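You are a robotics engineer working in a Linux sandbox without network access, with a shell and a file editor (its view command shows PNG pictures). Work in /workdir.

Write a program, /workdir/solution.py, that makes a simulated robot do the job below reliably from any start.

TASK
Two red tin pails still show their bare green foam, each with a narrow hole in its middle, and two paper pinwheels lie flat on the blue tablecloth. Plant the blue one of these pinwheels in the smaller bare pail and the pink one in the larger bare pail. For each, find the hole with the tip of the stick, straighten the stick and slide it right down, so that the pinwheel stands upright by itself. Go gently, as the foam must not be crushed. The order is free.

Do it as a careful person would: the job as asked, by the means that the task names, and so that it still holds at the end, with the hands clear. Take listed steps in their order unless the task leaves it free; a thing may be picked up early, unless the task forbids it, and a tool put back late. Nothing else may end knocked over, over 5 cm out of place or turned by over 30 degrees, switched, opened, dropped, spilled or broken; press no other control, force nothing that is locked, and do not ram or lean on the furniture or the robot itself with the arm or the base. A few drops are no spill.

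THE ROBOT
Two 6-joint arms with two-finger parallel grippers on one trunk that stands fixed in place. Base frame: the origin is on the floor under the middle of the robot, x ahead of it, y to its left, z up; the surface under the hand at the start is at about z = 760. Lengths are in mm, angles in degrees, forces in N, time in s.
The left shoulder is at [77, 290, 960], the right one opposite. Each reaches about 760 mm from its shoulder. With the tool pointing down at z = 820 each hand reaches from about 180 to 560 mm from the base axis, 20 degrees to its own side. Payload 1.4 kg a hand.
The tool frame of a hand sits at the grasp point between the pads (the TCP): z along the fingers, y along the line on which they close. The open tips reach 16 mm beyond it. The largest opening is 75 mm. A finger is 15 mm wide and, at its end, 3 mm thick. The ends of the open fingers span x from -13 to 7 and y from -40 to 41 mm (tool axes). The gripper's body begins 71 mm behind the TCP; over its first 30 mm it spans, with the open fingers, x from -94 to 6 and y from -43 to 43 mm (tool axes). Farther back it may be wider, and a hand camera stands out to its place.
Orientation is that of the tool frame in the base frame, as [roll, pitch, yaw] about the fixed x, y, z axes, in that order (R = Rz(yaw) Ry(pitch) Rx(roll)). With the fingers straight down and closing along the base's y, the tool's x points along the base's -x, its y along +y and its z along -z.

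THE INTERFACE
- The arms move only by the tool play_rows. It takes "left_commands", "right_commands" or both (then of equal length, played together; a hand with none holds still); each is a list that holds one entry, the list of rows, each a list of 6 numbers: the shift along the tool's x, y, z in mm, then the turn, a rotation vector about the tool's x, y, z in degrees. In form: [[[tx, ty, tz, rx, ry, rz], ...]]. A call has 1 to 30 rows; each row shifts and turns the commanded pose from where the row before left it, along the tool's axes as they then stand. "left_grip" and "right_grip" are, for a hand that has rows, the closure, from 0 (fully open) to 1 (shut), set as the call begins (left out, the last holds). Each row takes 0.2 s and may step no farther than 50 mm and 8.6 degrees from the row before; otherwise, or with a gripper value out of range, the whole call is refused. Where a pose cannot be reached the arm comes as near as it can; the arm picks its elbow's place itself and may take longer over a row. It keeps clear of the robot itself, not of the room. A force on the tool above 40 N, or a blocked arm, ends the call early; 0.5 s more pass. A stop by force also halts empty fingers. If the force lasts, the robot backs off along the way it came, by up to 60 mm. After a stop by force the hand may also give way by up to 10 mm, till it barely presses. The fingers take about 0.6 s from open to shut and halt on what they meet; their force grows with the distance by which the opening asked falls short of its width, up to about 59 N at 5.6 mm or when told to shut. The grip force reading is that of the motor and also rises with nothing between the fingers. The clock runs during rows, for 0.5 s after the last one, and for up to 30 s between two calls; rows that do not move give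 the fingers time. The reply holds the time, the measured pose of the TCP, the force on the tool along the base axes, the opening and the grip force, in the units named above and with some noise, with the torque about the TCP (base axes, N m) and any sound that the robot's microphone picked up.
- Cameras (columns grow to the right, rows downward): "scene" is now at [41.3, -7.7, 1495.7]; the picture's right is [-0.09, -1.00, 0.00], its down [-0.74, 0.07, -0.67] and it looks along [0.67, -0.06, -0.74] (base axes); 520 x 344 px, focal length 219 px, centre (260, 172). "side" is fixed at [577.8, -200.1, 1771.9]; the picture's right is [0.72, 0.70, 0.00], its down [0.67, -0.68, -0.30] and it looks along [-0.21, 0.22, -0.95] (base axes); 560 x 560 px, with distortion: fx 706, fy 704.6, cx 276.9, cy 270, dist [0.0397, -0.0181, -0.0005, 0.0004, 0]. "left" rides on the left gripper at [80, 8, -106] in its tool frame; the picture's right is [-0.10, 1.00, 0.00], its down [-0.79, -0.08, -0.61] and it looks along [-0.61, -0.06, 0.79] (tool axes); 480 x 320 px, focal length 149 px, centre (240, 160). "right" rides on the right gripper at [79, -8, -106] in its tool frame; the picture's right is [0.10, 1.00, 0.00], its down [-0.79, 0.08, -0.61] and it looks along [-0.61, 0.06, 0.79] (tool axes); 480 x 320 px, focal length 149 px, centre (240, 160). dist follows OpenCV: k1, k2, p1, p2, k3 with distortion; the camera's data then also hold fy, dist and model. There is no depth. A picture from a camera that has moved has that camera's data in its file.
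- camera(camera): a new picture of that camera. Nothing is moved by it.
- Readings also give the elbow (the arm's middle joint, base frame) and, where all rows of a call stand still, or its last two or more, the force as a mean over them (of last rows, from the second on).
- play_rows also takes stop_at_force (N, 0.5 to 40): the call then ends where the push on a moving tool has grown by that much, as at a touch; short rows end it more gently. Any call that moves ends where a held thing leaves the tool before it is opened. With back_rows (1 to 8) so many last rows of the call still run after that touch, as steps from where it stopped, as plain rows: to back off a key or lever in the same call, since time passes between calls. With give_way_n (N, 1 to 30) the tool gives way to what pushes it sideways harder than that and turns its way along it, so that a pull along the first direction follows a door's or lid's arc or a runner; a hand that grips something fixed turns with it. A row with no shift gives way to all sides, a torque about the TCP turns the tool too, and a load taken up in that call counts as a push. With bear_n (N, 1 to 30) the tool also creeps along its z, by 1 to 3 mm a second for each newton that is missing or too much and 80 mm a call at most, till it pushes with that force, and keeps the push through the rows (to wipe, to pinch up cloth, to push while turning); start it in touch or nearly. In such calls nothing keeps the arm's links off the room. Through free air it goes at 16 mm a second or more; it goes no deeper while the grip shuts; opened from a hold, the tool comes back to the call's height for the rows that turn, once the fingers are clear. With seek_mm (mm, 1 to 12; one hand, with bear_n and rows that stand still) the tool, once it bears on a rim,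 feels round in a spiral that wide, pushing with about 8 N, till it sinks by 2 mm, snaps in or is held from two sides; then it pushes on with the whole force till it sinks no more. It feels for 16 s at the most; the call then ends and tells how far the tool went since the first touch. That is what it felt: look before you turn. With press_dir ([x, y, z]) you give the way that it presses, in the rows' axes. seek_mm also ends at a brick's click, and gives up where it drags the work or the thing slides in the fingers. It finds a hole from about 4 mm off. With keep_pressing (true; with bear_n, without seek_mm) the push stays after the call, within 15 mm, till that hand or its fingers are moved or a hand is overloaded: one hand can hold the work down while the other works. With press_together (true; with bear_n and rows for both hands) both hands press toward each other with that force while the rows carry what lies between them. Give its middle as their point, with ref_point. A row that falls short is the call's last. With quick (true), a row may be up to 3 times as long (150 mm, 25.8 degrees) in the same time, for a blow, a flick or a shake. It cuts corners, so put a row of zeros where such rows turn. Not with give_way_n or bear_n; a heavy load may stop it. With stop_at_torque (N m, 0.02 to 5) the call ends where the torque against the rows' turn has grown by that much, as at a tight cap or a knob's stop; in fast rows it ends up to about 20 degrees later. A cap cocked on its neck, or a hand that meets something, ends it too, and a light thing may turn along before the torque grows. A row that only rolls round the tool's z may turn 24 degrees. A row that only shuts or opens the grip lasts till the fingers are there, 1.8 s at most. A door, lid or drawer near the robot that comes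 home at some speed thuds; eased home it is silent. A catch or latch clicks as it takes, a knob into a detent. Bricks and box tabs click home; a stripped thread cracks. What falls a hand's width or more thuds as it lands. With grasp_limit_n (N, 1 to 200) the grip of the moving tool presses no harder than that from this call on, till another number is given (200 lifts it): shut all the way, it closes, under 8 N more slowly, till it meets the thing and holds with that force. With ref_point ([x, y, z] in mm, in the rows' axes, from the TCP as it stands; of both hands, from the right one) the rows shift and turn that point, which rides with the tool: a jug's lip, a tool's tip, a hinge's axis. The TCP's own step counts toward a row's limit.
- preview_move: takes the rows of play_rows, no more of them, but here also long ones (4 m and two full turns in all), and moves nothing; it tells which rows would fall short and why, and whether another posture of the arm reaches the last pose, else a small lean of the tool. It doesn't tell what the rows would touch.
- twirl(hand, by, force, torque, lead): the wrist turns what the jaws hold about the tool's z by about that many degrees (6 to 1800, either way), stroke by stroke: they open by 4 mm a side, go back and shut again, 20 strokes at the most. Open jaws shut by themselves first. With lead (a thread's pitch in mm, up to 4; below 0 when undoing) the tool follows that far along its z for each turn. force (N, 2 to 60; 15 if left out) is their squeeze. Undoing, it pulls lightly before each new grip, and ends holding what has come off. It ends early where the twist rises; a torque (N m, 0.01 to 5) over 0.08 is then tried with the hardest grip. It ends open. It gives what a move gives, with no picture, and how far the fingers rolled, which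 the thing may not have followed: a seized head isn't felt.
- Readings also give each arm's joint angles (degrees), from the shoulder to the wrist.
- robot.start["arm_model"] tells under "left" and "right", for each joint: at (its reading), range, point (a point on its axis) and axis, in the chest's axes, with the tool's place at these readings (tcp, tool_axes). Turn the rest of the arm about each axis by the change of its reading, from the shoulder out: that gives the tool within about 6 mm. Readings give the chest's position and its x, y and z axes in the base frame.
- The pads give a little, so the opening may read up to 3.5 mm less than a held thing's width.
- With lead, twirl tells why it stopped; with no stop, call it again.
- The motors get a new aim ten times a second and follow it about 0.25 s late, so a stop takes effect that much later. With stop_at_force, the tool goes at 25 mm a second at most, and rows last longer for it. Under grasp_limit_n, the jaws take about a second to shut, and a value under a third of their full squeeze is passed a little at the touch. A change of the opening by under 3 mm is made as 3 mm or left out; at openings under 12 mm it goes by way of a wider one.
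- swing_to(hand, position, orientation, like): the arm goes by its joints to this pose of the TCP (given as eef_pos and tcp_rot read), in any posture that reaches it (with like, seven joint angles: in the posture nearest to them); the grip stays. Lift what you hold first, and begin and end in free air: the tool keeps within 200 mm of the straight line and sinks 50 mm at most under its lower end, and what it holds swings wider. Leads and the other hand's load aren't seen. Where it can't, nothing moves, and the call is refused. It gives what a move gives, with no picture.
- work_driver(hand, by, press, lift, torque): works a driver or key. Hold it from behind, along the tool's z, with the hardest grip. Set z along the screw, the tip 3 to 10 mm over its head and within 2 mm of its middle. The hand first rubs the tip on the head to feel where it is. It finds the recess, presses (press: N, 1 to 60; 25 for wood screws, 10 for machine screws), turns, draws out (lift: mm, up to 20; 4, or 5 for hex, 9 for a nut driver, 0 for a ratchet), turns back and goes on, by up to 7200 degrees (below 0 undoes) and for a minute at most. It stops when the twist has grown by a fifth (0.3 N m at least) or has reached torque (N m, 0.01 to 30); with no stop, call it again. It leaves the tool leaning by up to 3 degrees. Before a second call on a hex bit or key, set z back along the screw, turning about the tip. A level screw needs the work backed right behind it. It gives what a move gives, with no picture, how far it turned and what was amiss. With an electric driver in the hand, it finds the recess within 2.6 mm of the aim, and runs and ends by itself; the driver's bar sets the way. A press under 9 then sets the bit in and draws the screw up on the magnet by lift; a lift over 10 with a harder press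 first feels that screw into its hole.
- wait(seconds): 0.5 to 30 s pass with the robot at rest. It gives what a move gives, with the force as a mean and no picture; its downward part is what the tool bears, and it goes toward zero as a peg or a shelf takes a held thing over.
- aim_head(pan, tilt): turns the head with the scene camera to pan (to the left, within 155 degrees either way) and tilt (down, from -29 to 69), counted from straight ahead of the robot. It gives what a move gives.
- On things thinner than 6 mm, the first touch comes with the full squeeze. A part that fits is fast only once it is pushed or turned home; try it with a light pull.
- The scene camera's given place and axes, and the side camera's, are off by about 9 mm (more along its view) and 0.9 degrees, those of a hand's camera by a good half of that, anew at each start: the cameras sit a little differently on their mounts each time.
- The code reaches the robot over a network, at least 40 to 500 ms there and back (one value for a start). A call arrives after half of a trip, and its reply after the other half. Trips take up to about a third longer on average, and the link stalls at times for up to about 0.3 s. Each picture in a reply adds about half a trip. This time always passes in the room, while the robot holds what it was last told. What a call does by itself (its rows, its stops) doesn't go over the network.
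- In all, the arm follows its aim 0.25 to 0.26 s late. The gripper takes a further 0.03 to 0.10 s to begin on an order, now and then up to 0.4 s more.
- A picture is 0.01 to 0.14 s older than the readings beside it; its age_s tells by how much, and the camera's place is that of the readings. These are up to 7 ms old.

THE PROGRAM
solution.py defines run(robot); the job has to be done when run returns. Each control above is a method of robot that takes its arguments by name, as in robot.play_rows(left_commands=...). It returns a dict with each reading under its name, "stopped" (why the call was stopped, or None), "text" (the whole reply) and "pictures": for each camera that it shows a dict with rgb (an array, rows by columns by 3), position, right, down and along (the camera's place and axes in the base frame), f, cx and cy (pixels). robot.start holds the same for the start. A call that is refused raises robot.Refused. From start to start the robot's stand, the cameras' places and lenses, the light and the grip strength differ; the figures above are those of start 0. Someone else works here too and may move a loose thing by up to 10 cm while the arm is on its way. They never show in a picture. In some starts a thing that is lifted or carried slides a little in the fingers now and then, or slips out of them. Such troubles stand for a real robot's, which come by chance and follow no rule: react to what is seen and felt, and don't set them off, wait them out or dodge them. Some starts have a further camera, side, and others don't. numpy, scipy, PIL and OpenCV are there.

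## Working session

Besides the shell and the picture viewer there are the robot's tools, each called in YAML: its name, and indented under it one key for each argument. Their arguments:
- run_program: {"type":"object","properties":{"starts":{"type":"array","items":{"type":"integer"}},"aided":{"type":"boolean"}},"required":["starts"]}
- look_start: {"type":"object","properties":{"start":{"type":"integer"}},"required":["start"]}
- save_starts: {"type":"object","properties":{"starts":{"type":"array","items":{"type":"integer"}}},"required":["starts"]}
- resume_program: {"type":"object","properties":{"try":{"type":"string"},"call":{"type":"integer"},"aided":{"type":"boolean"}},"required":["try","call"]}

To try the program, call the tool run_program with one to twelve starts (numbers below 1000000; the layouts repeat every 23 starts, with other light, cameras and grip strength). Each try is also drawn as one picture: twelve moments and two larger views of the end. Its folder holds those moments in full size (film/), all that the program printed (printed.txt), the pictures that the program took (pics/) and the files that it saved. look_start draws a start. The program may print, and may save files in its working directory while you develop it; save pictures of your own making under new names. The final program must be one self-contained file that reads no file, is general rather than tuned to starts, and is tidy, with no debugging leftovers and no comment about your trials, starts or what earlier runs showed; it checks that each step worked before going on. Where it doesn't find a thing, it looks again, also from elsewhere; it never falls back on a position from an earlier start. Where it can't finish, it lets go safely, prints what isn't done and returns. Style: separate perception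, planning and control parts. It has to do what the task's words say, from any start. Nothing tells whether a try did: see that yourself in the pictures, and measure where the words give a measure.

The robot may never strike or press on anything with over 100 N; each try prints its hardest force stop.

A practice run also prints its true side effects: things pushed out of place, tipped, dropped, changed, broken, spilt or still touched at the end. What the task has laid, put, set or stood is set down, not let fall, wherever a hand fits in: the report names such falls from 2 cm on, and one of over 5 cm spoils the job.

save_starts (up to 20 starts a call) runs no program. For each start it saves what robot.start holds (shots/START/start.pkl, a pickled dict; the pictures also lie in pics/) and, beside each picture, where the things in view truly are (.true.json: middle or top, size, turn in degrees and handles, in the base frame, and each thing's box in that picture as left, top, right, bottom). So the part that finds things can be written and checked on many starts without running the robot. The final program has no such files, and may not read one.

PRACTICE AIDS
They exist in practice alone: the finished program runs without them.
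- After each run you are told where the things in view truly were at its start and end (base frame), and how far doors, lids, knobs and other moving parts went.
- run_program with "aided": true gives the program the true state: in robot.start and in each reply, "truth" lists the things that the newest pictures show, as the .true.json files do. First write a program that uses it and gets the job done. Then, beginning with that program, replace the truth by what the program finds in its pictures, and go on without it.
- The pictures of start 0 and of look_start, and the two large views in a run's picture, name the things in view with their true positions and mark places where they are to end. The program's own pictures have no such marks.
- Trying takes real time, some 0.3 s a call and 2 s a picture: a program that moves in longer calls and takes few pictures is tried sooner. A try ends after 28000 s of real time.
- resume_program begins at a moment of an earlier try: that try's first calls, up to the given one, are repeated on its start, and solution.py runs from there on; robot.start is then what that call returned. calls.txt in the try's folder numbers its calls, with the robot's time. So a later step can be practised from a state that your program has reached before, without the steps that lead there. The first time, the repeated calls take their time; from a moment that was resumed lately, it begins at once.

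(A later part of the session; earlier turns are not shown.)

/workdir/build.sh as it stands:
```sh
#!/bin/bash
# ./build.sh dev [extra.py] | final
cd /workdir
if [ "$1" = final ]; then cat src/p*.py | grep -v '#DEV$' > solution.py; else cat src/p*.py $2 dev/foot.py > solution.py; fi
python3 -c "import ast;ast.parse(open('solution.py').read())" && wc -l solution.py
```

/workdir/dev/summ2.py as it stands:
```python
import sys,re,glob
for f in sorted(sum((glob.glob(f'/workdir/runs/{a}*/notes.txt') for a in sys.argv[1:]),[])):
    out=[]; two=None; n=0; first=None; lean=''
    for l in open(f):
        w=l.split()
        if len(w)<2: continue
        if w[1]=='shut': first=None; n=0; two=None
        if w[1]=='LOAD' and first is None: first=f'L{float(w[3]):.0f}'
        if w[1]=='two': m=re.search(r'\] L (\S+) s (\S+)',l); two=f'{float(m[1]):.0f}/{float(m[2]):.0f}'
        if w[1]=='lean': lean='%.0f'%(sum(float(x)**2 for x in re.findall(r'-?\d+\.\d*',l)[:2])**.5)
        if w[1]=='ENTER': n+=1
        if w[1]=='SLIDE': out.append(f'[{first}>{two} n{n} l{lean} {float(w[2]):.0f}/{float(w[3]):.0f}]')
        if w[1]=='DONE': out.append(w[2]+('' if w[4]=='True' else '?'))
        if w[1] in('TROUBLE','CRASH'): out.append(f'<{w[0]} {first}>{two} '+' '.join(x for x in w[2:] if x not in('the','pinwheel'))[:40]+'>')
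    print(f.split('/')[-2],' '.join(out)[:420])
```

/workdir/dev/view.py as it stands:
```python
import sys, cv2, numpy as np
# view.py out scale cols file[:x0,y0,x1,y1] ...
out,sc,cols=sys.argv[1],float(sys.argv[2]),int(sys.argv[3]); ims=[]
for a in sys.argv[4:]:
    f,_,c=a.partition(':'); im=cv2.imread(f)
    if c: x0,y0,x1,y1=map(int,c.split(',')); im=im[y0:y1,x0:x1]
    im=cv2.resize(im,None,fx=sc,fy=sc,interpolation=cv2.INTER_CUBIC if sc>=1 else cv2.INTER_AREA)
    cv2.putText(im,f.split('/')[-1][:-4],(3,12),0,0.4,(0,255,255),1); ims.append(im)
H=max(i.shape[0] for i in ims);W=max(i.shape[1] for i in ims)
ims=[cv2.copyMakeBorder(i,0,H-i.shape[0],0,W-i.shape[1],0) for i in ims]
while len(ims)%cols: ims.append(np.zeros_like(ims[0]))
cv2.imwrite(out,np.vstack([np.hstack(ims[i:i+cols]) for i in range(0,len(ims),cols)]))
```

```bash
cd /workdir; python3 dev/summ2.py 037; grep -h -E ' watch |ENTER|TROUBLE|SLIDE' runs/037_start*/notes.txt | cut -c1-150
```

```text
037_start3108 [L111>98/26 n2 l6 82/82] pink [L104>98/26 n3 l6 70/69] blue
037_start3110 <32 L112>None pink has slid in fingers> [L107>104/27 n6 l4 70/70] blue [L109>120/30 n1 l6 87/86] pink
037_start3113 [L109>104/26 n1 l6 87/86] pink <134 L108>None blue has slid in fingers> [L107>102/21 n1 l6 70/70] blue
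037_start3114 [L112>102/28 n1 l6 86/86] pink <125 L105>None blue has slid in fingers> [L105>103/28 n1 l6 70/70] blue
 40 watch 5.32 [17.64]
 76 ENTER False [ 3.87 -1.25 -1.4 ]
111 ENTER True [-0.43 0.08 -9.45]
133 SLIDE 82.00 81.90 5.74 [-0.3 0.4 1.5] T [ -0.6 0.3 -82. ] [ 0.6 -0.1] m[535. 89. 872.] 0
181 watch 2.99 [16.07]
218 ENTER False [ 1.91 -0.33 -3.18]
253 ENTER False [ 3.81 -1.64 -1.96]
288 ENTER True [ 0.91 1.09 -6.22]
308 SLIDE 70.00 68.67 12.77 [-1. 1. 4.1] T [ 0.1 0.5 -70. ] [-0.1 -0.6] m[ 549. -170. 855.] 0
 32 TROUBLE the pink pinwheel has slid in the fingers
 88 watch 5.37 [19.85]
123 ENTER False [ 2.51 1.1 -2.85]
157 ENTER False [ 3.6 -1.1 -2.62]
191 ENTER False [ 1.98 -0.71 -3.96]
229 ENTER False [ 2.9 0.04 -2.29]
264 ENTER False [ 1.29 -0.31 -2.35]
295 ENTER True [-0.25 0.15 -7.15]
316 SLIDE 70.00 70.03 8.64 [ 0.4 -0.1 0.8] T [ -0.5 0.6 -67. ] [-0.2 -0.6] m[ 605. -171. 855.] 0
363 watch 8.67 [21.62]
396 ENTER True [-0.94 -0.35 -7.73]
423 SLIDE 87.00 86.25 6.53 [-0.8 0.2 2.4] T [ -0.5 0. -87. ] [ 0.5 -0.4] m[578. 89. 872.] 0
 45 watch 2.73 [16.8]
 80 ENTER True [-1. -0.28 -7.88]
104 SLIDE 87.00 86.47 4.86 [ 1.3 -0.1 1.5] T [ -0.6 0.2 -87. ] [ 0.6 -0.1] m[580. 92. 872.] 0
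134 TROUBLE the blue pinwheel has slid in the fingers
195 watch 1.40 [14.96]
232 ENTER True [-0.97 -0.31 -7.36]
250 SLIDE 70.00 69.94 0.14 [-3.6 -0.1 0.7] T [ 1.3 -0.6 -69. ] [ 0.3 -0.1] m[ 598. -177. 855.] 0
 36 watch 8.25 [13.7]
 71 ENTER True [-0.66 0.25 -8.26]
 95 SLIDE 86.00 86.40 4.71 [-3.5 2.2 2.4] T [ -0.6 -1. -87. ] [0.2 0.4] m[531. 91. 872.] 0
125 TROUBLE the blue pinwheel has slid in the fingers
190 watch 6.37 [22.21]
221 ENTER True [-0.26 0.88 -6.05]
241 SLIDE 70.00 69.54 5.70 [ 0.9 -0.4 2.2] T [ -0.5 -1.4 -66. ] [-0.2 0.2] m[ 550. -175. 855.] 0
```

```bash
cd /workdir; grep -E ' (press|ENTER|lean|sight) ' runs/037_start3110/notes.txt | sed -n 3,72p | cut -c1-140
```

```text
 95 sight [-6.09 -8.16 31.48] [-3.73 2.67] T [-7.1 -7.9 31.4] [-3.5 2.7] m[ 600. -175. 855.] 0
 95 lean [ 4.96 0.43 57.08] [0. 0.]
108 sight [-1.2 0.85 17.96] [4.81 0.78] T [-1.7 0.4 17.6] [5. 0.6] m[ 600. -175. 855.] 0
114 sight [-1.15 -0.14 8.27] [4.62 0.62] T [-0.6 0.4 7.5] [4.6 0.2] m[ 600. -175. 855.] 0
117 press [-2.16 0.32 -0.43] lag 5.42 [0.8 1.4 1.6]
118 press [-1.87 0.26 -0.98] lag 7.07 [2.9 0.8 1.9]
119 press [-0.79 0.31 -1.46] lag 8.79 [ 0.8 -0.2 2.7]
120 press [-0.08 0.04 -1.83] lag 10.62 [-3.8 0.8 1.6]
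121 press [ 0.19 0.27 -1.76] lag 12.89 [0.8 0. 3.6]
122 press [ 1.62 0.58 -2.59] lag 14.27 [ 0.4 -0.5 4.3]
123 press [ 2.51 1.1 -2.85] lag 16.21 [ 2.4 -0.5 4.7]
123 ENTER False [ 2.51 1.1 -2.85]
126 sight [-7.22 -1.41 21.68] [5.9 0.34] T [-6.9 -1.3 21.8] [ 5.9 -0.3] m[ 602. -174. 855.] 0
126 lean [ 3.98 0.27 57.16] [ 0.07 -0.14]
140 sight [-1. -1.98 20.1 ] [3.94 0.5 ] T [-0.9 -2.2 20.3] [3.9 0.1] m[ 602. -174. 855.] 0
147 sight [-0.93 -1.71 6.59] [3.65 0.46] T [-1.3 -2.7 6.3] [3.7 0.3] m[ 602. -174. 855.] 0
151 press [-1.32 -1.5 -0.11] lag 1.35 [ 8.8 -0.3 2.7]
152 press [-0.39 -0.38 -1.19] lag 2.48 [ 5.5 -1.1 2.3]
153 press [ 0.65 -0.97 -1.27] lag 4.59 [10.1 -0.5 2.8]
154 press [ 1.6 -0.79 -1.84] lag 6.22 [5.4 0.3 3.2]
155 press [ 2.73 -0.83 -2.37] lag 7.90 [ 5. -0.8 3.6]
156 press [ 3.07 -1.21 -2.85] lag 9.62 [-1.1 -0.7 1.5]
157 press [ 3.6 -1.1 -2.62] lag 12.04 [ 3.3 -0.7 2.9]
157 ENTER False [ 3.6 -1.1 -2.62]
160 sight [-6.29 -2.33 21.6 ] [4.37 0.35] T [-5.9 -1.1 20.4] [ 4.3 -0.4] m[ 604. -173. 855.] 0
160 lean [ 3.98 0.27 57.16] [-0.23 0.03]
175 sight [-0.48 -1.77 23.12] [3.56 0.12] T [-0.9 -2.2 22.3] [3.9 0.1] m[ 604. -173. 855.] 0
182 sight [-0.81 -1.63 7.2 ] [3.41 0.15] T [ 0.2 -0.2 8.3] [ 3.5 -0.3] m[ 604. -173. 855.] 0
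185 press [-3.29 -0.5 -1.14] lag 6.32 [1.3 0.3 2. ]
186 press [-1.57 -0.72 -1.38] lag 8.28 [7. 0.7 2.4]
187 press [-0.06 -0.58 -2.19] lag 9.66 [-0.6 -0.6 2.1]
188 press [ 0.01 -0.79 -2.51] lag 11.55 [ 2.5 -0.2 3.3]
189 press [ 0.43 -0.83 -3.49] lag 12.76 [ 4.7 -0.5 4.2]
190 press [ 1.09 -0.8 -3.85] lag 14.61 [ 4.2 -0.1 4.8]
191 press [ 1.98 -0.71 -3.96] lag 16.70 [ 7.7 -1.1 6.1]
191 ENTER False [ 1.98 -0.71 -3.96]
194 sight [-5.3 -2.28 22.29] [5.01 0.28] T [-5.4 -2.5 21.6] [5.3 0.2] m[ 604. -172. 855.] 0
194 lean [ 3.98 0.28 57.16] [0.16 0.29]
210 sight [-1.71 0.32 23.37] [3.34 0.44] T [-1.7 0.8 23.3] [3.8 0.1] m[ 604. -172. 855.] 0
219 sight [-4.32 1.12 8.58] [3.8 0.43] T [-4.2 1.3 7.4] [ 4. -0.1] m[ 604. -172. 855.] 0
223 press [-1.05 0.56 0.84] lag 7.07 [-1. 0.6 3.1]
224 press [-0.1 0.29 0.13] lag 8.56 [ 7.4 -0.2 2.8]
225 press [ 0.41 -0.27 -0.94] lag 9.69 [-1.3 1.9 1.5]
226 press [ 0.98 -0.09 -0.89] lag 11.94 [1.6 0.5 2.8]
227 press [ 1.9 -0.25 -1.18] lag 13.85 [0.2 0.9 2.6]
228 press [ 2.35 0. -2.14] lag 15.09 [ 3.3 -0.6 5. ]
229 press [ 2.9 0.04 -2.29] lag 17.14 [ 3. -1.1 4.7]
229 ENTER False [ 2.9 0.04 -2.29]
232 sight [-5.49 -0.01 20.22] [5.04 0.33] T [-4.8 1. 19.6] [ 5.1 -0.4] m[ 605. -172. 855.] 0
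232 lean [ 3.98 0.27 57.16] [-0.35 0.39]
245 sight [-1.91 -2.36 23.65] [3.71 0.64] T [-2. -1.7 23.3] [ 4. -0.1] m[ 605. -172. 855.] 0
254 sight [-1.56 -1.83 9.43] [3.68 0.45] T [-0.5 -1.3 9.2] [ 3.3 -0.3] m[ 605. -172. 855.] 0
258 press [-1.55 -0.37 -0.03] lag 4.96 [ 3.3 -0.6 2.4]
259 press [-1.37 -0.4 -0.44] lag 6.74 [ 0.2 -0.1 2.2]
260 press [-0.37 -0.91 -0.72] lag 8.67 [5.9 0.1 3.5]
261 press [-0.27 -0.53 -1.62] lag 9.97 [ 1.7 -0.5 3.3]
262 press [ 0.17 -0.34 -1.76] lag 12.03 [2.9 0. 4. ]
263 press [ 0.82 -0.14 -2.11] lag 13.87 [2.4 0.1 5. ]
264 press [ 1.29 -0.31 -2.35] lag 15.83 [2. 0.1 5.1]
264 ENTER False [ 1.29 -0.31 -2.35]
267 sight [-5.31 -1.91 19.95] [4.68 0.07] T [-6.1 -2.6 19.5] [ 4.8 -0.2] m[ 606. -172. 855.] 0
267 lean [ 3.98 0.26 57.16] [-0.65 0.57]
279 sight [-2.82 -1.18 19.26] [4.07 0.45] T [-3.3 -0.2 18.4] [ 4.1 -0.3] m[ 606. -172. 855.] 0
286 sight [-2.16 -1.01 6.65] [3.68 0.41] T [-2.8 -0.8 6.3] [ 3.9 -0.1] m[ 606. -172. 855.] 0
289 press [-1.39 0.6 0.84] lag -0.19 [ 3.5 -0.3 1.3]
290 press [-0.75 0.77 -0.71] lag 0.45 [ 2.7 -0.8 2. ]
291 press [-0.25 0.06 -1.3 ] lag 2.07 [-4.4 0.7 0.1]
292 press [ 0.06 0.45 -2.11] lag 3.46 [2.1 0.9 1.1]
293 press [-0.08 0.41 -3.91] lag 3.86 [ 5.6 -0.3 1. ]
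294 press [ 0.06 0.59 -5.44] lag 4.53 [1.6 0.3 2.1]
```

```bash
cd /workdir; ./build.sh final; cp solution.py final_b.py; awk 'length > 100' solution.py; grep -n -i -E 'note\(|truth|#DEV|open\(|pickle' solution.py; python3 -m pyflakes solution.py 2>&1 | head; diff final_a.py solution.py
```

```text
1581 solution.py
python3.13: No module named pyflakes
678c678,679
<         self.lens_reach = (camera["cy"] + 3) / camera["f"]      # tangent to its picture's top
---
>         # tangents to the side and the top of its picture
>         self.lens_reach = (np.array([camera["cx"], camera["cy"]]) + 3) / camera["f"]
1032c1033
<         [-0.8, -0.4, 0.0, 0.4, 0.8], [-0.7, -0.45], np.r_[0:360:20] * DEG))
---
>         [-0.7, -0.5, -0.3, 0.3, 0.5, 0.7], [-0.55, -0.35], np.r_[0:360:20] * DEG))
1042,1044c1043,1046
<     in_sight = (np.abs(top) < [1.4, 0.95]).all(axis=1) & (top[:, 1] < 0.9 * np.abs(top[:, 0]) - 0.1)
<     cost = 0.12 * distance + 25 * (1 + lens_axes[:, 2, 2]) + np.maximum(0, 15 - room / DEG)
<     keep = (room > 7 * DEG) & in_sight
---
>     margin = (np.arctan(chain.lens_reach) - np.arctan(np.abs(top))).min(axis=1) / DEG
>     cost = (0.12 * distance + 25 * (1 + lens_axes[:, 2, 2]) + np.maximum(0, 15 - room / DEG)
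>             + 2 * np.maximum(0, 10 - margin))
>     keep = (room > 7 * DEG) & (margin > 4) & (top[:, 1] < 0.9 * np.abs(top[:, 0]) - 0.1)
1103c1105
<     return (-down / along < chain.lens_reach and -load.axis[2] > np.sin(LEAST_SLANT)
---
>     return (-down / along < chain.lens_reach[1] and -load.axis[2] > np.sin(LEAST_SLANT)
1421a1424,1434
>     def watch_from(self, watcher, q, pail):
>         """Take a hand to its place, and turn it about its lens till it sees a mouth as planned."""
>         watcher.grip(0)
>         self.travel(watcher, q)
>         told, view = watcher.told, self.find_foam(watcher, pail).local_view()
>         lens = told.p + told.R @ watcher.chain.lens
>         seen = told.R @ watcher.tool_of(view).R.T @ unit(-view.p)
>         pose = told.turned(np.cross(unit(self.table.mouths[pail] - lens), seen), lens)
>         if watcher.chain.solve([pose])[1][0] > 0:
>             watcher.move(pose, speed=8)
> 
1437,1438c1450
<         watcher.grip(0)
<         self.travel(watcher, plan.watch)
---
>         self.watch_from(watcher, plan.watch, pail)
```

run_program:
  starts: [4201,4202,4203,4204,4205,4206,4207,4208,4209,4210,4211,4212]
  aided: false

```text
start 4201: the program ran to its end; ended at 316 s after 207 calls; force stops 0; side effects: none; picture: runs/038_start4201/film.png
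truly, at the start (base frame, mm): small blue pinwheel middle [432.0, -240.0, 793.0], turned 5.0 degrees; medium pink pinwheel middle [485.0, 251.0, 797.0], turned -172.0 degrees; right small pinwheel vanes middle [443.0, -372.0, 790.0], turned to 7.3 degrees (shut 0.0, open 360.0); floral foam block middle [580.0, 90.0, 818.0], turned -88.0 degrees; medium tin pail middle [580.0, 90.0, 831.0], turned -90.0 degrees; left medium pinwheel vanes middle [465.0, 392.0, 793.0], turned to 9.2 degrees (shut 0.0, open 360.0); left medium pail handle middle [628.0, 90.0, 828.0], turned to -0.0 degrees (shut 0.0, open 276.0); side plate middle [480.0, -740.0, 770.0], turned -90.0 degrees
truly, at the end (base frame, mm): small blue pinwheel middle [602.0, -173.0, 930.0], turned 140.0 degrees; small right foam hole top [602.0, -174.0, 785.0], turned -88.0 degrees; medium pink pinwheel middle [581.0, 90.0, 940.0], turned 68.0 degrees
truly, parts that move: right small pinwheel vanes turns from 0 (shut) to 360 (open) degrees: 7.3 at the start, 6 to 9 on the way, 7.8 at the end; left medium pinwheel vanes turns from 0 (shut) to 360 (open) degrees: 9.2 at the start, 5.4 to 10.2 on the way, 5.4 at the end; left medium pail handle turns from 0 (shut) to 276 (open) degrees: -0 at the start, -0 to -0 on the way, -0 at the end; right small pail handle turns from 0 (shut) to 266 (open) degrees: -0 at the start, -0 to -0 on the way, -0 at the end

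start 4202: the program ran to its end; ended at 324 s after 204 calls; force stops 0; side effects: none; picture: runs/038_start4202/film.png
truly, at the start (base frame, mm): small blue pinwheel middle [432.0, -240.0, 793.0], turned 5.0 degrees; medium pink pinwheel middle [485.0, 251.0, 797.0], turned -172.0 degrees; floral foam block middle [580.0, 90.0, 818.0], turned -88.0 degrees; medium tin pail middle [580.0, 90.0, 831.0], turned -90.0 degrees; right small pinwheel vanes middle [443.0, -372.0, 790.0], turned to 7.3 degrees (shut 0.0, open 360.0); floral foam block middle [600.0, -175.0, 810.0], turned -90.0 degrees; small tin pail middle [600.0, -175.0, 823.0], turned -90.0 degrees; left medium pinwheel vanes middle [465.0, 392.0, 793.0], turned to 9.2 degrees (shut 0.0, open 360.0); left medium pail handle middle [628.0, 90.0, 828.0], turned to -0.0 degrees (shut 0.0, open 276.0); right small pail handle middle [641.0, -175.0, 827.0], turned to -0.0 degrees (shut 0.0, open 266.0)
truly, at the end (base frame, mm): small blue pinwheel middle [601.0, -174.0, 930.0], turned 109.0 degrees; medium pink pinwheel middle [583.0, 92.0, 940.0], turned 57.0 degrees
truly, parts that move: right small pinwheel vanes turns from 0 (shut) to 360 (open) degrees: 7.3 at the start, 6.1 to 8.8 on the way, 8.8 at the end; left medium pinwheel vanes turns from 0 (shut) to 360 (open) degrees: 9.2 at the start, 9.2 to 11.2 on the way, 10.8 at the end; left medium pail handle turns from 0 (shut) to 276 (open) degrees: -0 at the start, -0 to -0 on the way, -0 at the end; right small pail handle turns from 0 (shut) to 266 (open) degrees: -0 at the start, -0 to -0 on the way, -0 at the end

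start 4203: the program ran to its end; ended at 288 s after 201 calls; force stops 0; side effects: none; picture: runs/038_start4203/film.png
truly, at the start (base frame, mm): small blue pinwheel middle [432.0, -240.0, 793.0], turned 5.0 degrees; medium pink pinwheel middle [485.0, 251.0, 797.0], turned -172.0 degrees; right small pinwheel vanes middle [443.0, -372.0, 790.0], turned to 7.3 degrees (shut 0.0, open 360.0); floral foam block middle [580.0, 90.0, 818.0], turned -88.0 degrees; medium tin pail middle [580.0, 90.0, 831.0], turned -90.0 degrees; left medium pail handle middle [628.0, 90.0, 828.0], turned to -0.0 degrees (shut 0.0, open 276.0); side plate middle [480.0, -740.0, 770.0], turned -90.0 degrees; left medium pinwheel vanes middle [465.0, 392.0, 793.0], turned to 9.2 degrees (shut 0.0, open 360.0)
truly, at the end (base frame, mm): small blue pinwheel middle [601.0, -175.0, 930.0], turned 139.0 degrees; medium pink pinwheel middle [582.0, 90.0, 940.0], turned 54.0 degrees; medium left foam hole top [581.0, 91.0, 785.0], turned -87.0 degrees
truly, parts that move: right small pinwheel vanes turns from 0 (shut) to 360 (open) degrees: 7.3 at the start, 5.8 to 12.3 on the way, 12.3 at the end; left medium pail handle turns from 0 (shut) to 276 (open) degrees: -0 at the start, -0 to -0 on the way, -0 at the end; left medium pinwheel vanes turns from 0 (shut) to 360 (open) degrees: 9.2 at the start, 9.2 to 10.4 on the way, 9.4 at the end; right small pail handle turns from 0 (shut) to 266 (open) degrees: -0 at the start, -0 to -0 on the way, -0 at the end

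start 4204: the program ran to its end; ended at 299 s after 210 calls; force stops 0; side effects: none; picture: runs/038_start4204/film.png
truly, at the start (base frame, mm): small blue pinwheel middle [432.0, -240.0, 793.0], turned 5.0 degrees; medium pink pinwheel middle [485.0, 251.0, 797.0], turned -172.0 degrees; right small pinwheel vanes middle [443.0, -372.0, 790.0], turned to 7.3 degrees (shut 0.0, open 360.0); floral foam block middle [580.0, 90.0, 818.0], turned -88.0 degrees; medium tin pail middle [580.0, 90.0, 831.0], turned -90.0 degrees; left medium pail handle middle [628.0, 90.0, 828.0], turned to -0.0 degrees (shut 0.0, open 276.0); side plate middle [480.0, -740.0, 770.0], turned -90.0 degrees; left medium pinwheel vanes middle [465.0, 392.0, 793.0], turned to 9.2 degrees (shut 0.0, open 360.0)
truly, at the end (base frame, mm): small blue pinwheel middle [600.0, -175.0, 930.0], turned 110.0 degrees; medium pink pinwheel middle [581.0, 91.0, 940.0], turned 58.0 degrees
truly, parts that move: right small pinwheel vanes turns from 0 (shut) to 360 (open) degrees: 7.3 at the start, 5 to 11 on the way, 9.9 at the end; left medium pail handle turns from 0 (shut) to 276 (open) degrees: -0 at the start, -0 to -0 on the way, -0 at the end; left medium pinwheel vanes turns from 0 (shut) to 360 (open) degrees: 9.2 at the start, 9.2 to 10.7 on the way, 10.4 at the end; right small pail handle turns from 0 (shut) to 266 (open) degrees: -0 at the start, -0 to -0 on the way, -0 at the end

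start 4205: the program ran to its end; ended at 347 s after 195 calls; force stops 0; side effects: none; picture: runs/038_start4205/film.png
truly, at the start (base frame, mm): small blue pinwheel middle [432.0, -240.0, 793.0], turned 5.0 degrees; small right foam hole top [600.0, -175.0, 785.0], turned -90.0 degrees; medium pink pinwheel middle [485.0, 251.0, 797.0], turned -172.0 degrees; right small pinwheel vanes middle [443.0, -372.0, 790.0], turned to 7.3 degrees (shut 0.0, open 360.0); floral foam block middle [600.0, -175.0, 810.0], turned -90.0 degrees; small tin pail middle [600.0, -175.0, 823.0], turned -90.0 degrees; floral foam block middle [580.0, 90.0, 818.0], turned -88.0 degrees; medium tin pail middle [580.0, 90.0, 831.0], turned -90.0 degrees; right small pail handle middle [641.0, -175.0, 827.0], turned to -0.0 degrees (shut 0.0, open 266.0); left medium pail handle middle [628.0, 90.0, 828.0], turned to -0.0 degrees (shut 0.0, open 276.0); left medium pinwheel vanes middle [465.0, 392.0, 793.0], turned to 9.2 degrees (shut 0.0, open 360.0)
truly, at the end (base frame, mm): small blue pinwheel middle [602.0, -177.0, 930.0], turned 140.0 degrees; small right foam hole top [601.0, -178.0, 785.0], turned -87.0 degrees; medium pink pinwheel middle [581.0, 88.0, 940.0], turned 61.0 degrees
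truly, parts that move: right small pinwheel vanes turns from 0 (shut) to 360 (open) degrees: 7.3 at the start, 5.3 to 7.7 on the way, 7.7 at the end; right small pail handle turns from 0 (shut) to 266 (open) degrees: -0 at the start, -0 to -0 on the way, -0 at the end; left medium pail handle turns from 0 (shut) to 276 (open) degrees: -0 at the start, -0 to -0 on the way, -0 at the end; left medium pinwheel vanes turns from 0 (shut) to 360 (open) degrees: 9.2 at the start, 5.5 to 9.5 on the way, 5.7 at the end

start 4206: the program ran to its end; ended at 432 s after 257 calls; force stops 0; side effects: none; picture: runs/038_start4206/film.png
truly, at the start (base frame, mm): small blue pinwheel middle [432.0, -240.0, 793.0], turned 5.0 degrees; medium pink pinwheel middle [485.0, 251.0, 797.0], turned -172.0 degrees; right small pinwheel vanes middle [443.0, -372.0, 790.0], turned to 7.3 degrees (shut 0.0, open 360.0); floral foam block middle [580.0, 90.0, 818.0], turned -88.0 degrees; medium tin pail middle [580.0, 90.0, 831.0], turned -90.0 degrees; left medium pinwheel vanes middle [465.0, 393.0, 793.0], turned to 9.2 degrees (shut 0.0, open 360.0); left medium pail handle middle [628.0, 90.0, 828.0], turned to -0.0 degrees (shut 0.0, open 276.0); side plate middle [480.0, -740.0, 770.0], turned -90.0 degrees
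truly, at the end (base frame, mm): small blue pinwheel middle [600.0, -174.0, 930.0], turned 132.0 degrees; medium pink pinwheel middle [580.0, 89.0, 940.0], turned 90.0 degrees
truly, parts that move: right small pinwheel vanes turns from 0 (shut) to 360 (open) degrees: 7.3 at the start, 5.6 to 10.2 on the way, 7.5 at the end; left medium pinwheel vanes turns from 0 (shut) to 360 (open) degrees: 9.2 at the start, 2.6 to 13 on the way, 10 at the end; left medium pail handle turns from 0 (shut) to 276 (open) degrees: -0 at the start, -0 to -0 on the way, -0 at the end; right small pail handle turns from 0 (shut) to 266 (open) degrees: -0 at the start, -0 to -0 on the way, -0 at the end

start 4207: the program ran to its end; ended at 399 s after 278 calls; force stops 0; side effects: none; picture: runs/038_start4207/film.png
truly, at the start (base frame, mm): small blue pinwheel middle [432.0, -240.0, 793.0], turned 5.0 degrees; medium pink pinwheel middle [485.0, 251.0, 797.0], turned -172.0 degrees; medium left foam hole top [580.0, 90.0, 785.0], turned -88.0 degrees; right small pinwheel vanes middle [443.0, -372.0, 790.0], turned to 7.3 degrees (shut 0.0, open 360.0); floral foam block middle [600.0, -175.0, 810.0], turned -90.0 degrees; small tin pail middle [600.0, -175.0, 823.0], turned -90.0 degrees; floral foam block middle [580.0, 90.0, 818.0], turned -88.0 degrees; medium tin pail middle [580.0, 90.0, 831.0], turned -90.0 degrees; right small pail handle middle [641.0, -175.0, 827.0], turned to -0.0 degrees (shut 0.0, open 266.0); left medium pail handle middle [628.0, 90.0, 828.0], turned to -0.0 degrees (shut 0.0, open 276.0); left medium pinwheel vanes middle [465.0, 392.0, 793.0], turned to 9.2 degrees (shut 0.0, open 360.0)
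truly, at the end (base frame, mm): small blue pinwheel middle [603.0, -174.0, 930.0], turned 132.0 degrees; medium pink pinwheel middle [582.0, 92.0, 940.0], turned 56.0 degrees
truly, parts that move: right small pinwheel vanes turns from 0 (shut) to 360 (open) degrees: 7.3 at the start, 4.4 to 12.8 on the way, 10.7 at the end; right small pail handle turns from 0 (shut) to 266 (open) degrees: -0 at the start, -0 to -0 on the way, -0 at the end; left medium pail handle turns from 0 (shut) to 276 (open) degrees: -0 at the start, -0 to -0 on the way, -0 at the end; left medium pinwheel vanes turns from 0 (shut) to 360 (open) degrees: 9.2 at the start, 9.2 to 11 on the way, 10.4 at the end

start 4208: the program ran to its end; ended at 332 s after 234 calls; force stops 0; side effects: none; picture: runs/038_start4208/film.png
truly, at the start (base frame, mm): small blue pinwheel middle [432.0, -240.0, 793.0], turned 5.0 degrees; medium pink pinwheel middle [485.0, 251.0, 797.0], turned -172.0 degrees; floral foam block middle [580.0, 90.0, 818.0], turned -88.0 degrees; medium tin pail middle [580.0, 90.0, 831.0], turned -90.0 degrees; right small pinwheel vanes middle [443.0, -372.0, 790.0], turned to 7.3 degrees (shut 0.0, open 360.0); floral foam block middle [600.0, -175.0, 810.0], turned -90.0 degrees; small tin pail middle [600.0, -175.0, 823.0], turned -90.0 degrees; left medium pinwheel vanes middle [465.0, 392.0, 793.0], turned to 9.2 degrees (shut 0.0, open 360.0); left medium pail handle middle [628.0, 90.0, 828.0], turned to -0.0 degrees (shut 0.0, open 276.0); right small pail handle middle [641.0, -175.0, 827.0], turned to -0.0 degrees (shut 0.0, open 266.0)
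truly, at the end (base frame, mm): small blue pinwheel middle [603.0, -172.0, 930.0], turned 136.0 degrees; medium pink pinwheel middle [582.0, 91.0, 940.0], turned 58.0 degrees
truly, parts that move: right small pinwheel vanes turns from 0 (shut) to 360 (open) degrees: 7.3 at the start, 5.9 to 15 on the way, 15 at the end; left medium pinwheel vanes turns from 0 (shut) to 360 (open) degrees: 9.2 at the start, 7.8 to 9.2 on the way, 8 at the end; left medium pail handle turns from 0 (shut) to 276 (open) degrees: -0 at the start, -0 to -0 on the way, -0 at the end; right small pail handle turns from 0 (shut) to 266 (open) degrees: -0 at the start, -0 to -0 on the way, -0 at the end

start 4209: the program ran to its end; ended at 321 s after 200 calls; force stops 0; side effects: none; picture: runs/038_start4209/film.png
truly, at the start (base frame, mm): small blue pinwheel middle [382.0, -240.0, 793.0], turned 5.0 degrees; medium pink pinwheel middle [435.0, 251.0, 797.0], turned -172.0 degrees; floral foam block middle [530.0, 90.0, 818.0], turned -88.0 degrees; medium tin pail middle [530.0, 90.0, 831.0], turned -90.0 degrees; floral foam block middle [550.0, -175.0, 810.0], turned -90.0 degrees; small tin pail middle [550.0, -175.0, 823.0], turned -90.0 degrees; left medium pail handle middle [578.0, 90.0, 828.0], turned to -0.0 degrees (shut 0.0, open 276.0); right small pinwheel vanes middle [393.0, -372.0, 790.0], turned to 7.3 degrees (shut 0.0, open 360.0); right small pail handle middle [591.0, -175.0, 827.0], turned to -0.0 degrees (shut 0.0, open 266.0); left medium pinwheel vanes middle [415.0, 392.0, 793.0], turned to 9.2 degrees (shut 0.0, open 360.0)
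truly, at the end (base frame, mm): small blue pinwheel middle [551.0, -174.0, 930.0], turned 147.0 degrees; medium pink pinwheel middle [531.0, 92.0, 940.0], turned 63.0 degrees; right small pinwheel vanes middle [566.0, -151.0, 1059.0], turned to 10.0 degrees (shut 0.0, open 360.0); side plate middle [430.0, -740.0, 770.0], turned -90.0 degrees; side plate middle [430.0, 740.0, 770.0], turned -90.0 degrees; floral foam block middle [551.0, -175.0, 810.0], turned -88.0 degrees; small tin pail middle [550.0, -175.0, 823.0], turned -90.0 degrees
truly, parts that move: left medium pail handle turns from 0 (shut) to 276 (open) degrees: -0 at the start, -0 to -0 on the way, -0 at the end; right small pinwheel vanes turns from 0 (shut) to 360 (open) degrees: 7.3 at the start, 6.1 to 10.1 on the way, 10 at the end; right small pail handle turns from 0 (shut) to 266 (open) degrees: -0 at the start, -0 to -0 on the way, -0 at the end; left medium pinwheel vanes turns from 0 (shut) to 360 (open) degrees: 9.2 at the start, 6.6 to 9.2 on the way, 6.7 at the end

start 4210: the program ran to its end; ended at 427 s after 288 calls; force stops 0; side effects: none; picture: runs/038_start4210/film.png
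truly, at the start (base frame, mm): small blue pinwheel middle [482.0, -240.0, 793.0], turned 5.0 degrees; small right foam hole top [650.0, -175.0, 785.0], turned -90.0 degrees; medium pink pinwheel middle [535.0, 251.0, 797.0], turned -172.0 degrees; right small pinwheel vanes middle [493.0, -372.0, 790.0], turned to 7.3 degrees (shut 0.0, open 360.0); floral foam block middle [630.0, 90.0, 818.0], turned -88.0 degrees; medium tin pail middle [630.0, 90.0, 831.0], turned -90.0 degrees
truly, at the end (base frame, mm): small blue pinwheel middle [657.0, -174.0, 930.0], turned 120.0 degrees; medium pink pinwheel middle [629.0, 90.0, 940.0], turned 88.0 degrees
truly, parts that move: right small pinwheel vanes turns from 0 (shut) to 360 (open) degrees: 7.3 at the start, 7 to 8.3 on the way, 8.2 at the end; left medium pinwheel vanes turns from 0 (shut) to 360 (open) degrees: 9.2 at the start, -0.5 to 9.2 on the way, 0 at the end; left medium pail handle turns from 0 (shut) to 276 (open) degrees: -0 at the start, -0 to -0 on the way, -0 at the end; right small pail handle turns from 0 (shut) to 266 (open) degrees: -0 at the start, -0 to -0 on the way, -0 at the end

start 4211: the program ran to its end; ended at 633 s after 418 calls; force stops 0; side effects: none; picture: runs/038_start4211/film.png
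truly, at the start (base frame, mm): small blue pinwheel middle [432.0, -240.0, 793.0], turned 5.0 degrees; medium pink pinwheel middle [485.0, 251.0, 797.0], turned -172.0 degrees; right small pinwheel vanes middle [443.0, -372.0, 790.0], turned to 7.3 degrees (shut 0.0, open 360.0); floral foam block middle [580.0, 90.0, 818.0], turned -88.0 degrees; medium tin pail middle [580.0, 90.0, 831.0], turned -90.0 degrees; left medium pail handle middle [628.0, 90.0, 828.0], turned to -0.0 degrees (shut 0.0, open 276.0); left medium pinwheel vanes middle [465.0, 392.0, 793.0], turned to 9.2 degrees (shut 0.0, open 360.0); side plate middle [480.0, -740.0, 770.0], turned -90.0 degrees
truly, at the end (base frame, mm): small blue pinwheel middle [602.0, -173.0, 930.0], turned 139.0 degrees; medium pink pinwheel middle [581.0, 89.0, 940.0], turned 41.0 degrees; medium left foam hole top [580.0, 90.0, 785.0], turned -89.0 degrees
truly, parts that move: right small pinwheel vanes turns from 0 (shut) to 360 (open) degrees: 7.3 at the start, 7.3 to 10.4 on the way, 10.4 at the end; left medium pail handle turns from 0 (shut) to 276 (open) degrees: -0 at the start, -0 to -0 on the way, -0 at the end; left medium pinwheel vanes turns from 0 (shut) to 360 (open) degrees: 9.2 at the start, -6.6 to 20.4 on the way, 14.3 at the end; right small pail handle turns from 0 (shut) to 266 (open) degrees: -0 at the start, -0 to -0 on the way, -0 at the end

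start 4212: the program ran to its end; ended at 323 s after 206 calls; force stops 0; side effects: none; picture: runs/038_start4212/film.png
truly, at the start (base frame, mm): small blue pinwheel middle [382.0, -240.0, 793.0], turned 5.0 degrees; medium pink pinwheel middle [435.0, 251.0, 797.0], turned -172.0 degrees; medium left foam hole top [530.0, 90.0, 785.0], turned -88.0 degrees; right small pinwheel vanes middle [393.0, -372.0, 790.0], turned to 7.3 degrees (shut 0.0, open 360.0); floral foam block middle [550.0, -175.0, 810.0], turned -90.0 degrees; small tin pail middle [550.0, -175.0, 823.0], turned -90.0 degrees; floral foam block middle [530.0, 90.0, 818.0], turned -88.0 degrees; medium tin pail middle [530.0, 90.0, 831.0], turned -90.0 degrees; right small pail handle middle [591.0, -175.0, 827.0], turned to -0.0 degrees (shut 0.0, open 266.0); left medium pail handle middle [578.0, 90.0, 828.0], turned to -0.0 degrees (shut 0.0, open 276.0); left medium pinwheel vanes middle [415.0, 392.0, 793.0], turned to 9.2 degrees (shut 0.0, open 360.0)
truly, at the end (base frame, mm): small blue pinwheel middle [554.0, -172.0, 930.0], turned 116.0 degrees; medium pink pinwheel middle [533.0, 91.0, 940.0], turned 56.0 degrees; medium left foam hole top [532.0, 92.0, 785.0], turned -88.0 degrees; right small pinwheel vanes middle [578.0, -160.0, 1059.0], turned to 11.6 degrees (shut 0.0, open 360.0); side plate middle [430.0, 740.0, 770.0], turned -90.0 degrees; small tin pail middle [550.0, -175.0, 823.0], turned -90.0 degrees; floral foam block middle [553.0, -173.0, 810.0], turned -90.0 degrees; side plate middle [430.0, -740.0, 770.0], turned -90.0 degrees
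truly, parts that move: right small pinwheel vanes turns from 0 (shut) to 360 (open) degrees: 7.3 at the start, 7.3 to 11.6 on the way, 11.6 at the end; right small pail handle turns from 0 (shut) to 266 (open) degrees: -0 at the start, -0 to -0 on the way, -0 at the end; left medium pail handle turns from 0 (shut) to 276 (open) degrees: -0 at the start, -0 to -0 on the way, -0 at the end; left medium pinwheel vanes turns from 0 (shut) to 360 (open) degrees: 9.2 at the start, 7 to 9.2 on the way, 7.3 at the end
```

```bash
cd /workdir; wc -c runs/038_*/printed.txt | tail -1; for s in 4201 4202 4203 4204 4205 4206 4207 4208 4209 4210 4211 4212; do echo -n "$s scenes: "; ls runs/038_start$s/pics | grep -c 'scene.png'; done; for s in 4206 4207 4210 4211; do echo $s; ls runs/038_start$s/pics | grep png | sed 's/.png//; s/_left/l/; s/_right/r/; s/_scene/S/' | sort -n | tr '\n' ' '; echo; done; ls runs/038_start4211/film
```

```text
0 total
4201 scenes: 3
4202 scenes: 3
4203 scenes: 3
4204 scenes: 3
4205 scenes: 3
4206 scenes: 4
4207 scenes: 4
4208 scenes: 3
4209 scenes: 3
4210 scenes: 3
4211 scenes: 6
4212 scenes: 3
4206
000S 000_side 000l 000r 005S 011l 014l 017l 032l 037l 068S 073r 076r 080r 098r 102r 106r 107r 112l 114r 118r 120r 121l 131r 132l 137r 139l 147l 174l 180S 185l 188l 191l 207l 211l 214l 215l 218l 219l 221l 222l 227r 229l 232l 235l 236r 247l 248r 255l 256r 266r 293r 
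4207
000S 000_side 000l 000r 006S 012l 015l 018l 040l 044l 048l 049l 052l 053l 058r 060l 063l 065l 066r 087l 088r 095l 096r 107r 136r 143S 147r 150r 153r 169r 173r 203S 207r 212r 214r 232r 235r 239r 240r 242r 243r 245r 246r 251l 253r 257r 261r 262l 274r 275l 283r 284l 292l 313l 
4210
000S 000_side 000l 000r 005S 010l 014l 018l 030l 034l 038l 039l 045r 047l 052l 054l 055r 065l 066r 071l 072r 082r 115r 123S 127r 130r 134r 149r 153r 157r 158r 163l 165r 168r 171r 172l 184r 185l 192r 193l 203r 204l 217r 218l 223r 224l 237r 238l 251r 252l 255r 256l 271r 272l 284r 285l 292r 293l 302l 324l 
4211
000S 000_side 000l 000r 005S 011l 016l 020l 032l 036l 072S 077r 082r 084r 096r 100r 104r 105r 107r 108r 114l 116r 118r 120r 121l 136r 137l 142r 143l 153r 154l 166r 167l 174r 175l 188r 189l 206r 207l 212r 213l 224l 244l 250S 254l 258l 261l 271l 275l 304S 308l 311l 315l 325l 328l 356S 360l 363l 366l 384l 387l 391l 392l 394l 395l 399r 401l 405l 408l 409r 418l 419r 422l 423r 431r 461r 
00_0s.png
01_33s.png
02_58s.png
03_92s.png
04_126s.png
05_158s.png
06_223s.png
07_275s.png
08_383s.png
09_506s.png
10_566s.png
11_633s.png
```

View /workdir/runs/038_start4211/film.png

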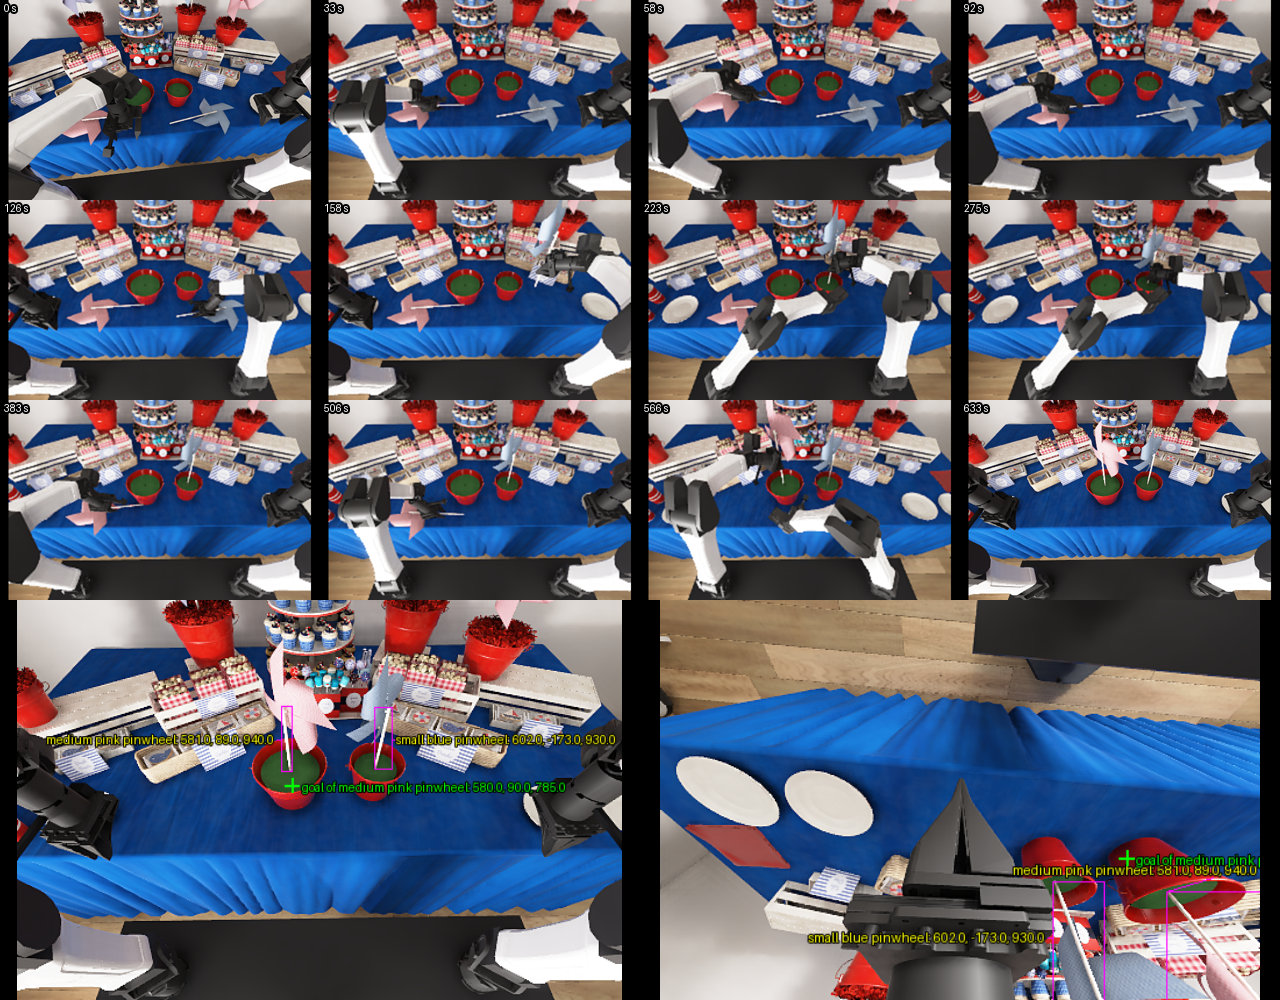

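```bash
cd /workdir; R=runs/038_start; python3 dev/view.py m.png 0.6 5 ${R}4206/pics/032_left.png ${R}4207/pics/169_right.png ${R}4211/pics/032_left.png ${R}4211/pics/271_left.png ${R}4211/pics/325_left.png ${R}4206/pics/037_left.png ${R}4207/pics/173_right.png ${R}4211/pics/036_left.png ${R}4211/pics/275_left.png ${R}4211/pics/328_left.png
```

```text
(no output)
```

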